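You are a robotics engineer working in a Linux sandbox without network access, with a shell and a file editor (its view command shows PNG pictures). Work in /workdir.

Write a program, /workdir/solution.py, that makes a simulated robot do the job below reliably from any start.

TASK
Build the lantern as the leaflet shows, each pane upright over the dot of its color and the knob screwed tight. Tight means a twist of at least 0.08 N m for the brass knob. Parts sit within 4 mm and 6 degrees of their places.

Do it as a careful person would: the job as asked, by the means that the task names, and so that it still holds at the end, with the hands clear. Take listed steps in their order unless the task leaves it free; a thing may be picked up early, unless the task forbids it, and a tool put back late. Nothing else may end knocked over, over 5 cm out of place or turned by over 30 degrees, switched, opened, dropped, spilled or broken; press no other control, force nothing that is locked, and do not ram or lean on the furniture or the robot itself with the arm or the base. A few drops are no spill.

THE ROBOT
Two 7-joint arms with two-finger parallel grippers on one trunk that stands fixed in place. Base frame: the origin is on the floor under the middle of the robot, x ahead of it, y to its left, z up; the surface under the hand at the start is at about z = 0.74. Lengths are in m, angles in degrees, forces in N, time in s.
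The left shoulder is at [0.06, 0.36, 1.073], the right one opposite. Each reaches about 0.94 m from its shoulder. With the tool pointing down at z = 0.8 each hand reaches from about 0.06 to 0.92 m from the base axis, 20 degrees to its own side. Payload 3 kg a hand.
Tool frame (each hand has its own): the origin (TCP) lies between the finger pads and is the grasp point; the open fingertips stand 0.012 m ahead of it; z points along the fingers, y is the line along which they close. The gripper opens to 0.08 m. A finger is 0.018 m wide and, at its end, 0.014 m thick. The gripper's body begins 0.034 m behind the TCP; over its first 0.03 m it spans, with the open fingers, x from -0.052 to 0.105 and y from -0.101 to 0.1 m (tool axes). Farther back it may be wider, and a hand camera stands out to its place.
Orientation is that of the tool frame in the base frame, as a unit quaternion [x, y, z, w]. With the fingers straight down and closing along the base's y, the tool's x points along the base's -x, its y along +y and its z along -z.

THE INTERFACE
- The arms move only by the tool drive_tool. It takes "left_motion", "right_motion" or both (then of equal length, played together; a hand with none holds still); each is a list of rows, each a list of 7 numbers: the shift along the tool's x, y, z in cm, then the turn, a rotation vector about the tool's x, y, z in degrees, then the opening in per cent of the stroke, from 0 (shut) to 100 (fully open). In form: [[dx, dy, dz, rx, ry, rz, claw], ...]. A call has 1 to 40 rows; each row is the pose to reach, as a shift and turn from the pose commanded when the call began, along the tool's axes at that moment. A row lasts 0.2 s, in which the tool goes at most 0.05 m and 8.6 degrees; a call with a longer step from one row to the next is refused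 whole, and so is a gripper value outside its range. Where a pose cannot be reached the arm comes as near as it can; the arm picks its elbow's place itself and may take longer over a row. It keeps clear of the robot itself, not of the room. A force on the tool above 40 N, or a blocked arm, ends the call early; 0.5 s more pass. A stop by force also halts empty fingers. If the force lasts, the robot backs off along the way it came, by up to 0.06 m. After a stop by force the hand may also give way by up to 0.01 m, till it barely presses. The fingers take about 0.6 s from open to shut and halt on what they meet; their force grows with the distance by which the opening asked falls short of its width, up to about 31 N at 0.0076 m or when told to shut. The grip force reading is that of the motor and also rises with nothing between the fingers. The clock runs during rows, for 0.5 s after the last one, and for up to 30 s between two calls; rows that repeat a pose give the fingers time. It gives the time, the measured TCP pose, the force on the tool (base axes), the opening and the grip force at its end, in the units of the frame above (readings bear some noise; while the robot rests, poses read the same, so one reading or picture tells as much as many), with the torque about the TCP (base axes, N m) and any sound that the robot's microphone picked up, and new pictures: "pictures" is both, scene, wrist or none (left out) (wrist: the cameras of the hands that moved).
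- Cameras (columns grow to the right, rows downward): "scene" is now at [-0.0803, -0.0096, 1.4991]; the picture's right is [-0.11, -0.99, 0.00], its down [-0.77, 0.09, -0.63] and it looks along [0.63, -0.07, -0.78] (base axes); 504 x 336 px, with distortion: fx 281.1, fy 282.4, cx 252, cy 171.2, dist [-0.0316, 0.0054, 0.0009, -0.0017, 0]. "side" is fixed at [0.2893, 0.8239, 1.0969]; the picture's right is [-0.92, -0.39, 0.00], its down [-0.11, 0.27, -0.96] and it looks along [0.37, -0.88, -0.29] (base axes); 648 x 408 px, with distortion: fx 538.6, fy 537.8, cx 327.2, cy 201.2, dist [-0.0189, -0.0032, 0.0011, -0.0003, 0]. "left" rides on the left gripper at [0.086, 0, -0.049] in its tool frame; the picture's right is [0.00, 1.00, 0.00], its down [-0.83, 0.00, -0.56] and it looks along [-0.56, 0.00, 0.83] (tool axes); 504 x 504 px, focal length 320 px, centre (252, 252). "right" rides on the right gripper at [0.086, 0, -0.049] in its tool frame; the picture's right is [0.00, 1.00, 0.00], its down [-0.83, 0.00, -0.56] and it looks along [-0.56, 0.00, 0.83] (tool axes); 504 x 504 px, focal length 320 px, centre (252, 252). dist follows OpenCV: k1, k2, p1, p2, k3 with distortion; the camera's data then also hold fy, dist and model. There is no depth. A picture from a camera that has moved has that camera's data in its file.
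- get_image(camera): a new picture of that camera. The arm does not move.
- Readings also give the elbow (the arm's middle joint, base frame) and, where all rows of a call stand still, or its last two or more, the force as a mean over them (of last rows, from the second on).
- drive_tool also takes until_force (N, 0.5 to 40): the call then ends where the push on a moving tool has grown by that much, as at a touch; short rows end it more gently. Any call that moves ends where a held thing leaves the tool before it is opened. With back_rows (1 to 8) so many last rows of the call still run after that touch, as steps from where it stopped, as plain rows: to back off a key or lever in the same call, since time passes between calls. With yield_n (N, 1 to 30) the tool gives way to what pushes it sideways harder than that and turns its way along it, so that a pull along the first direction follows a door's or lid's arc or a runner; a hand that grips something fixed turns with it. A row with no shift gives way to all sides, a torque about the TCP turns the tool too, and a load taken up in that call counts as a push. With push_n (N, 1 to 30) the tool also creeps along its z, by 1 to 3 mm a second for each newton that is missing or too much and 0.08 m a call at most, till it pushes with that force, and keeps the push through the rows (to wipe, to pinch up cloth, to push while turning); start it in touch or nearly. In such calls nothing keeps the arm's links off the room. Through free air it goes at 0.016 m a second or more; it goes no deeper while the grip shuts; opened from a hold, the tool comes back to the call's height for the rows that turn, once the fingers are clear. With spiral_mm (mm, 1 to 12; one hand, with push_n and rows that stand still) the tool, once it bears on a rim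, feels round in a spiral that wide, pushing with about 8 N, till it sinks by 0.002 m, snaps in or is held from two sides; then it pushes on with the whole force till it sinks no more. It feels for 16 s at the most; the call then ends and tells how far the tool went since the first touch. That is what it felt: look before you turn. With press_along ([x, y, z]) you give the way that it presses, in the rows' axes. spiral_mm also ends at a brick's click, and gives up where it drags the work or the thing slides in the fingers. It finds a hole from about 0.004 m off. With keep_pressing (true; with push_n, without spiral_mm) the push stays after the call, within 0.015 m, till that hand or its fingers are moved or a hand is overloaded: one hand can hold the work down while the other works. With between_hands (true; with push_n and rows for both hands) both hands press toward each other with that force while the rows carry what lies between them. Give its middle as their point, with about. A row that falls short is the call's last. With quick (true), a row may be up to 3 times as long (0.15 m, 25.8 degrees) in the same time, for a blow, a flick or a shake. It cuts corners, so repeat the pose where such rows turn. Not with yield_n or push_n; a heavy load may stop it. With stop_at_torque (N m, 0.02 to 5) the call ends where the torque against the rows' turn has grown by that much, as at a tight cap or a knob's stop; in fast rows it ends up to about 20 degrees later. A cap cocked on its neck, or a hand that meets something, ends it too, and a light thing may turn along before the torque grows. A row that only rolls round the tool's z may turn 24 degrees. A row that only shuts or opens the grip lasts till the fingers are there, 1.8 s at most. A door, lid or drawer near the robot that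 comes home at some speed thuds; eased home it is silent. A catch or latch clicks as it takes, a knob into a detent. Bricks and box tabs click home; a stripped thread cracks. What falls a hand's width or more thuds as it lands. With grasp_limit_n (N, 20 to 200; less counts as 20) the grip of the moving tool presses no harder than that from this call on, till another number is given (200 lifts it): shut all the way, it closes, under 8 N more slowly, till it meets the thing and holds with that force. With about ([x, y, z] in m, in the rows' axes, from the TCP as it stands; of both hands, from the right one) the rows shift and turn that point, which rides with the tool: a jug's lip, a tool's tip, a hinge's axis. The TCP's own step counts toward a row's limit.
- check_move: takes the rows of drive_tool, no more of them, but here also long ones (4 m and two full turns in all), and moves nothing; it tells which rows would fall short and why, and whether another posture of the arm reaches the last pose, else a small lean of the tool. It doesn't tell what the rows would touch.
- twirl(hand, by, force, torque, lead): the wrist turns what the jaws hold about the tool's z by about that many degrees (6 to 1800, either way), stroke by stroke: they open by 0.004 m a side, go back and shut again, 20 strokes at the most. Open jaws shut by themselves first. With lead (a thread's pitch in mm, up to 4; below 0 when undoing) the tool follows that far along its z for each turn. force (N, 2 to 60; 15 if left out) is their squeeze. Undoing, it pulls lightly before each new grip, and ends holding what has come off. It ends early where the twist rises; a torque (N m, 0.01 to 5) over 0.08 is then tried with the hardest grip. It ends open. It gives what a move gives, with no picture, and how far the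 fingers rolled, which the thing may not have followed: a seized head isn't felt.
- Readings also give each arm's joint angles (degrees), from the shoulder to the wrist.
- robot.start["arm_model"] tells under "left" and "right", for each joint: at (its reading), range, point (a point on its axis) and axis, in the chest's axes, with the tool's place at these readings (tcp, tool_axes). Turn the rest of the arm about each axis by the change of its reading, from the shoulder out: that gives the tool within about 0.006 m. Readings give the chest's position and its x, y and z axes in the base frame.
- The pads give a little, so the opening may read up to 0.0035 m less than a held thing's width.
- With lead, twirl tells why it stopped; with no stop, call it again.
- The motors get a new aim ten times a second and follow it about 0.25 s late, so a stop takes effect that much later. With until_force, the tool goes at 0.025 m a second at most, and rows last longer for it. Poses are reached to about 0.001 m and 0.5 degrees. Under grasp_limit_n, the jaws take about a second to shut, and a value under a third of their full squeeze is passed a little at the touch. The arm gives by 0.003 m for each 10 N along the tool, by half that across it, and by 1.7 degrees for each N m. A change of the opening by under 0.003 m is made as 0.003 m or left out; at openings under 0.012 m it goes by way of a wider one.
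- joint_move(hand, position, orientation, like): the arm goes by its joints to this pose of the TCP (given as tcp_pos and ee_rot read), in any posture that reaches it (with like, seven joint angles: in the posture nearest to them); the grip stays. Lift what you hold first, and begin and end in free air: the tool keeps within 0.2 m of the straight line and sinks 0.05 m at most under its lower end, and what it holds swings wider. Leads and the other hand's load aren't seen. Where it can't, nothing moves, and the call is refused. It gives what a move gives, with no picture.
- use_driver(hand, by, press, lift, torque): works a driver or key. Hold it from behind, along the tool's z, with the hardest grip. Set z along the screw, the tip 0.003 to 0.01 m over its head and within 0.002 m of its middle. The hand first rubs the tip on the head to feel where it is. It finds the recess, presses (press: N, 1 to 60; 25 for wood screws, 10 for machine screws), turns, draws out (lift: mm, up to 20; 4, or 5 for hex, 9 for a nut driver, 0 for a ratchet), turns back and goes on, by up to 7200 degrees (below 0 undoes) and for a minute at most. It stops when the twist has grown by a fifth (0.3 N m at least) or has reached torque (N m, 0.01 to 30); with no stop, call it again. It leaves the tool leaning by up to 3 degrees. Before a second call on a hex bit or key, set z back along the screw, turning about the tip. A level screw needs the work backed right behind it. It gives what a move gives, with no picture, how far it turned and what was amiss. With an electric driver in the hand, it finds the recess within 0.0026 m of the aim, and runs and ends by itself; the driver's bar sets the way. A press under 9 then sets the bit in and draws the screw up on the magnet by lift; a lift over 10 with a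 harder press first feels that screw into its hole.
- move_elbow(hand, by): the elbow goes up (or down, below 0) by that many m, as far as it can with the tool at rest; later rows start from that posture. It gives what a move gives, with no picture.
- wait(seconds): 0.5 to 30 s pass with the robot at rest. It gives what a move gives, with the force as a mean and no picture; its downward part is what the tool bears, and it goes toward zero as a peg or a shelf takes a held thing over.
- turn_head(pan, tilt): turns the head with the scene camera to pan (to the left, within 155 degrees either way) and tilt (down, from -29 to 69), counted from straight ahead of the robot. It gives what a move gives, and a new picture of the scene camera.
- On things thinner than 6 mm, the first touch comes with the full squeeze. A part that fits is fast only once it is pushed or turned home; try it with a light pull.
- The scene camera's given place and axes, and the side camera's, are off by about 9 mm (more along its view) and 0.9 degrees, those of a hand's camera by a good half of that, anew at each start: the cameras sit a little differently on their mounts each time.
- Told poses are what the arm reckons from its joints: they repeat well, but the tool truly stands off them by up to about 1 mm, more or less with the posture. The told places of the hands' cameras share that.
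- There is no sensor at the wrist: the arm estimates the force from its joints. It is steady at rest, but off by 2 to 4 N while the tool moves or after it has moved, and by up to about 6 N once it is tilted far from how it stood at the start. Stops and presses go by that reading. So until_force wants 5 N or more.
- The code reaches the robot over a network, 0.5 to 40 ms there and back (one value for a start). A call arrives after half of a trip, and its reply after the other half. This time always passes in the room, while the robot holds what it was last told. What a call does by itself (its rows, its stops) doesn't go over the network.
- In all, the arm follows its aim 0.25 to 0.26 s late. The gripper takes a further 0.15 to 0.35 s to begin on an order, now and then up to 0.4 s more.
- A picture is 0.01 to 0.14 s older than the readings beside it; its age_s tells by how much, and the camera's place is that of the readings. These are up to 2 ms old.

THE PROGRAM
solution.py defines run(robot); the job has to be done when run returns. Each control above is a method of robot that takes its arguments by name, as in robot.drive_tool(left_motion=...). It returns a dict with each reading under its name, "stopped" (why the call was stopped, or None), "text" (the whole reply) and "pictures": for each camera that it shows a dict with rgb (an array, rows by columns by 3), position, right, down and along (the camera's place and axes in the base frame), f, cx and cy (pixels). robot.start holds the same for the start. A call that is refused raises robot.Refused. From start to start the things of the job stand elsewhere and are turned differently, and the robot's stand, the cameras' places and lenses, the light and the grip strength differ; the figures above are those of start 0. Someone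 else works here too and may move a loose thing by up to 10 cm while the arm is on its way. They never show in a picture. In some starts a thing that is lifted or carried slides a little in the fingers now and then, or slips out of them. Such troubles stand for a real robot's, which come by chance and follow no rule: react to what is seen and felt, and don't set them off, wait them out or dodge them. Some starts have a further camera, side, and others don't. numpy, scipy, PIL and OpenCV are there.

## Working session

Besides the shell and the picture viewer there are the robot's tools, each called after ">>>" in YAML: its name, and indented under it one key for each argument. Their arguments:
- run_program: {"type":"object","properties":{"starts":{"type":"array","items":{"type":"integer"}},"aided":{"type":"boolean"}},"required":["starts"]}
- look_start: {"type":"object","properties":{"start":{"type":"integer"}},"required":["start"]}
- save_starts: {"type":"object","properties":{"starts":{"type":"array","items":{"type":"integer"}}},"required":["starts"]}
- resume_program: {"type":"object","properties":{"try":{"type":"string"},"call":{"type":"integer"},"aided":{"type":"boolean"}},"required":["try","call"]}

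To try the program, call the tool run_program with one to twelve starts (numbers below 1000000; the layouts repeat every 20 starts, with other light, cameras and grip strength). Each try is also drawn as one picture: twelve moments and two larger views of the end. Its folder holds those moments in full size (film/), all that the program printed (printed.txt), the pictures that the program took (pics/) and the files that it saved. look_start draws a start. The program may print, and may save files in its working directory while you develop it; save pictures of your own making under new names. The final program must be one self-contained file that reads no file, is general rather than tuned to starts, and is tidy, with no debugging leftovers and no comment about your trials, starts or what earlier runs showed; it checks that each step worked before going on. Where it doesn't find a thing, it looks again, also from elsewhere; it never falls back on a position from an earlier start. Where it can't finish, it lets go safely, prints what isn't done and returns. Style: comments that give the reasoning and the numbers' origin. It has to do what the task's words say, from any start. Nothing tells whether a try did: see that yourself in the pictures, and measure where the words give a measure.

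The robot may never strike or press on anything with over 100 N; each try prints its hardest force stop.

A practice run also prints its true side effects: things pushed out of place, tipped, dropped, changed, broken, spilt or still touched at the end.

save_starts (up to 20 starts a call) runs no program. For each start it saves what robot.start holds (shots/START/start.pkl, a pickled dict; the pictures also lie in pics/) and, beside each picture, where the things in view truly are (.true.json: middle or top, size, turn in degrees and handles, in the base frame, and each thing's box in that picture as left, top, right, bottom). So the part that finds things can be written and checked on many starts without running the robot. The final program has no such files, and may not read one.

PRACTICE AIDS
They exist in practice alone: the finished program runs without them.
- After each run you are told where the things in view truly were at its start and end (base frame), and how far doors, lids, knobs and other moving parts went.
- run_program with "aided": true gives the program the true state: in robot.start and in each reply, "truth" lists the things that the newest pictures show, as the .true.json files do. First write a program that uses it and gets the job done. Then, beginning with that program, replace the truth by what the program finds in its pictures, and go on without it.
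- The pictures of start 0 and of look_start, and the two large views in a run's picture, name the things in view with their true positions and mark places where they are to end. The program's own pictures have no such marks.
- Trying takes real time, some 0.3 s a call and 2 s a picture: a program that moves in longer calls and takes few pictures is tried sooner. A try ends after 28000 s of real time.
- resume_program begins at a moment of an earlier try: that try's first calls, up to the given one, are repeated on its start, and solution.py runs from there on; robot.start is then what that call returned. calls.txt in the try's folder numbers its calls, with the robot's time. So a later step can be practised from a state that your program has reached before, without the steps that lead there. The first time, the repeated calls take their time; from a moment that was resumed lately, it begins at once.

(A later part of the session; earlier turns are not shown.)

View /tmp/a.png

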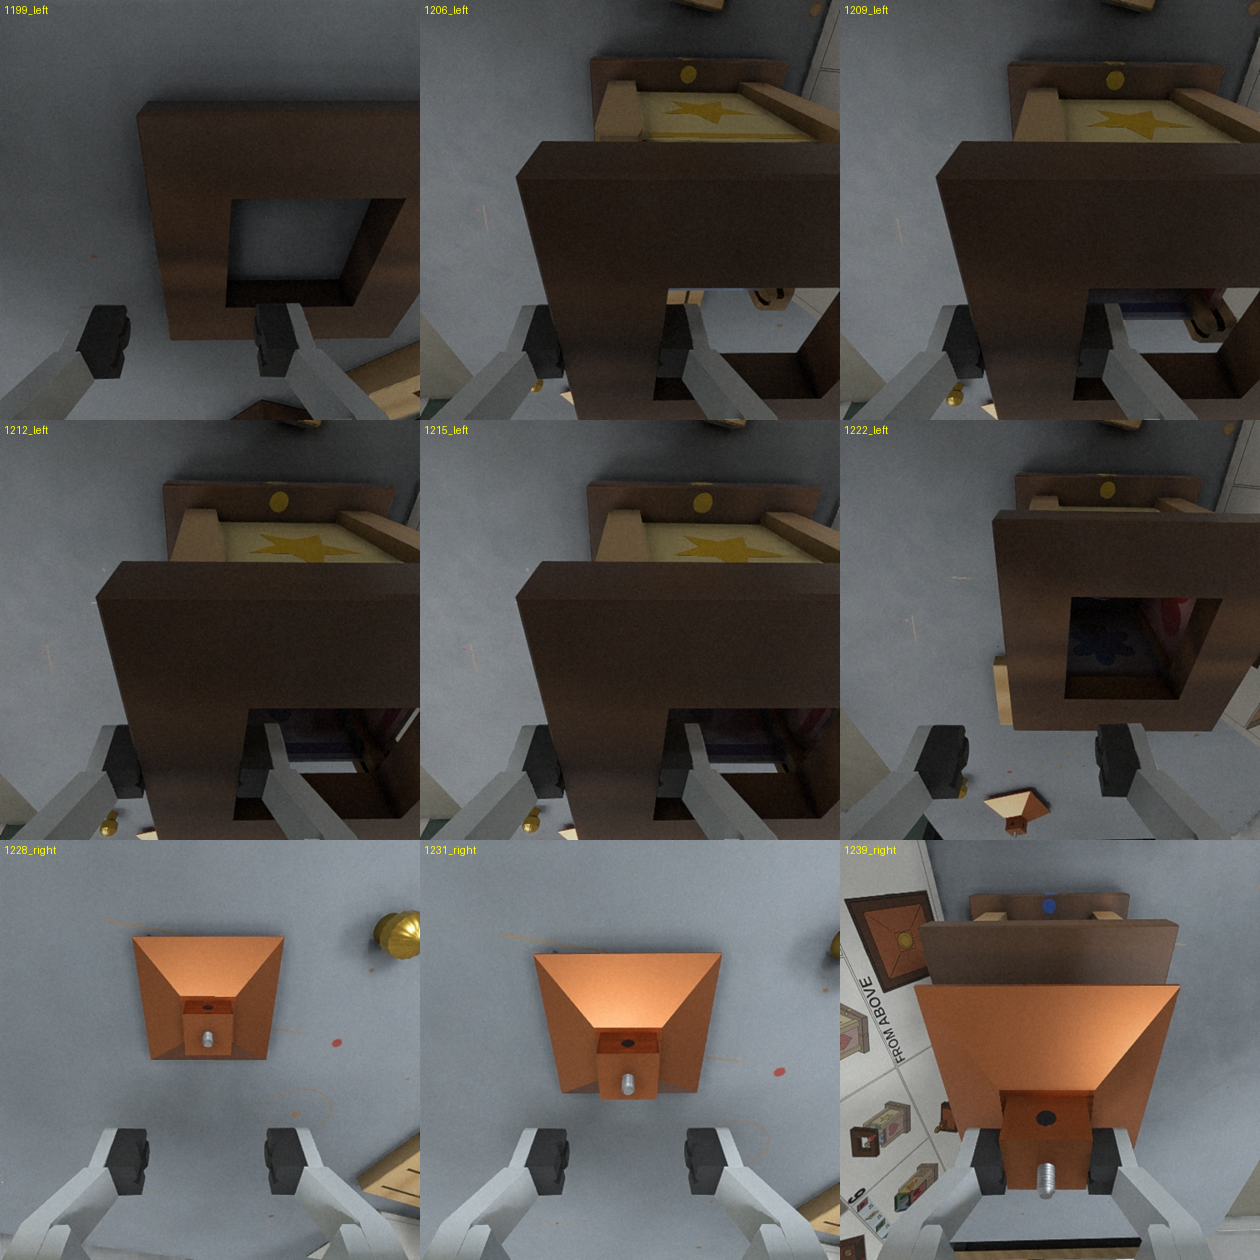

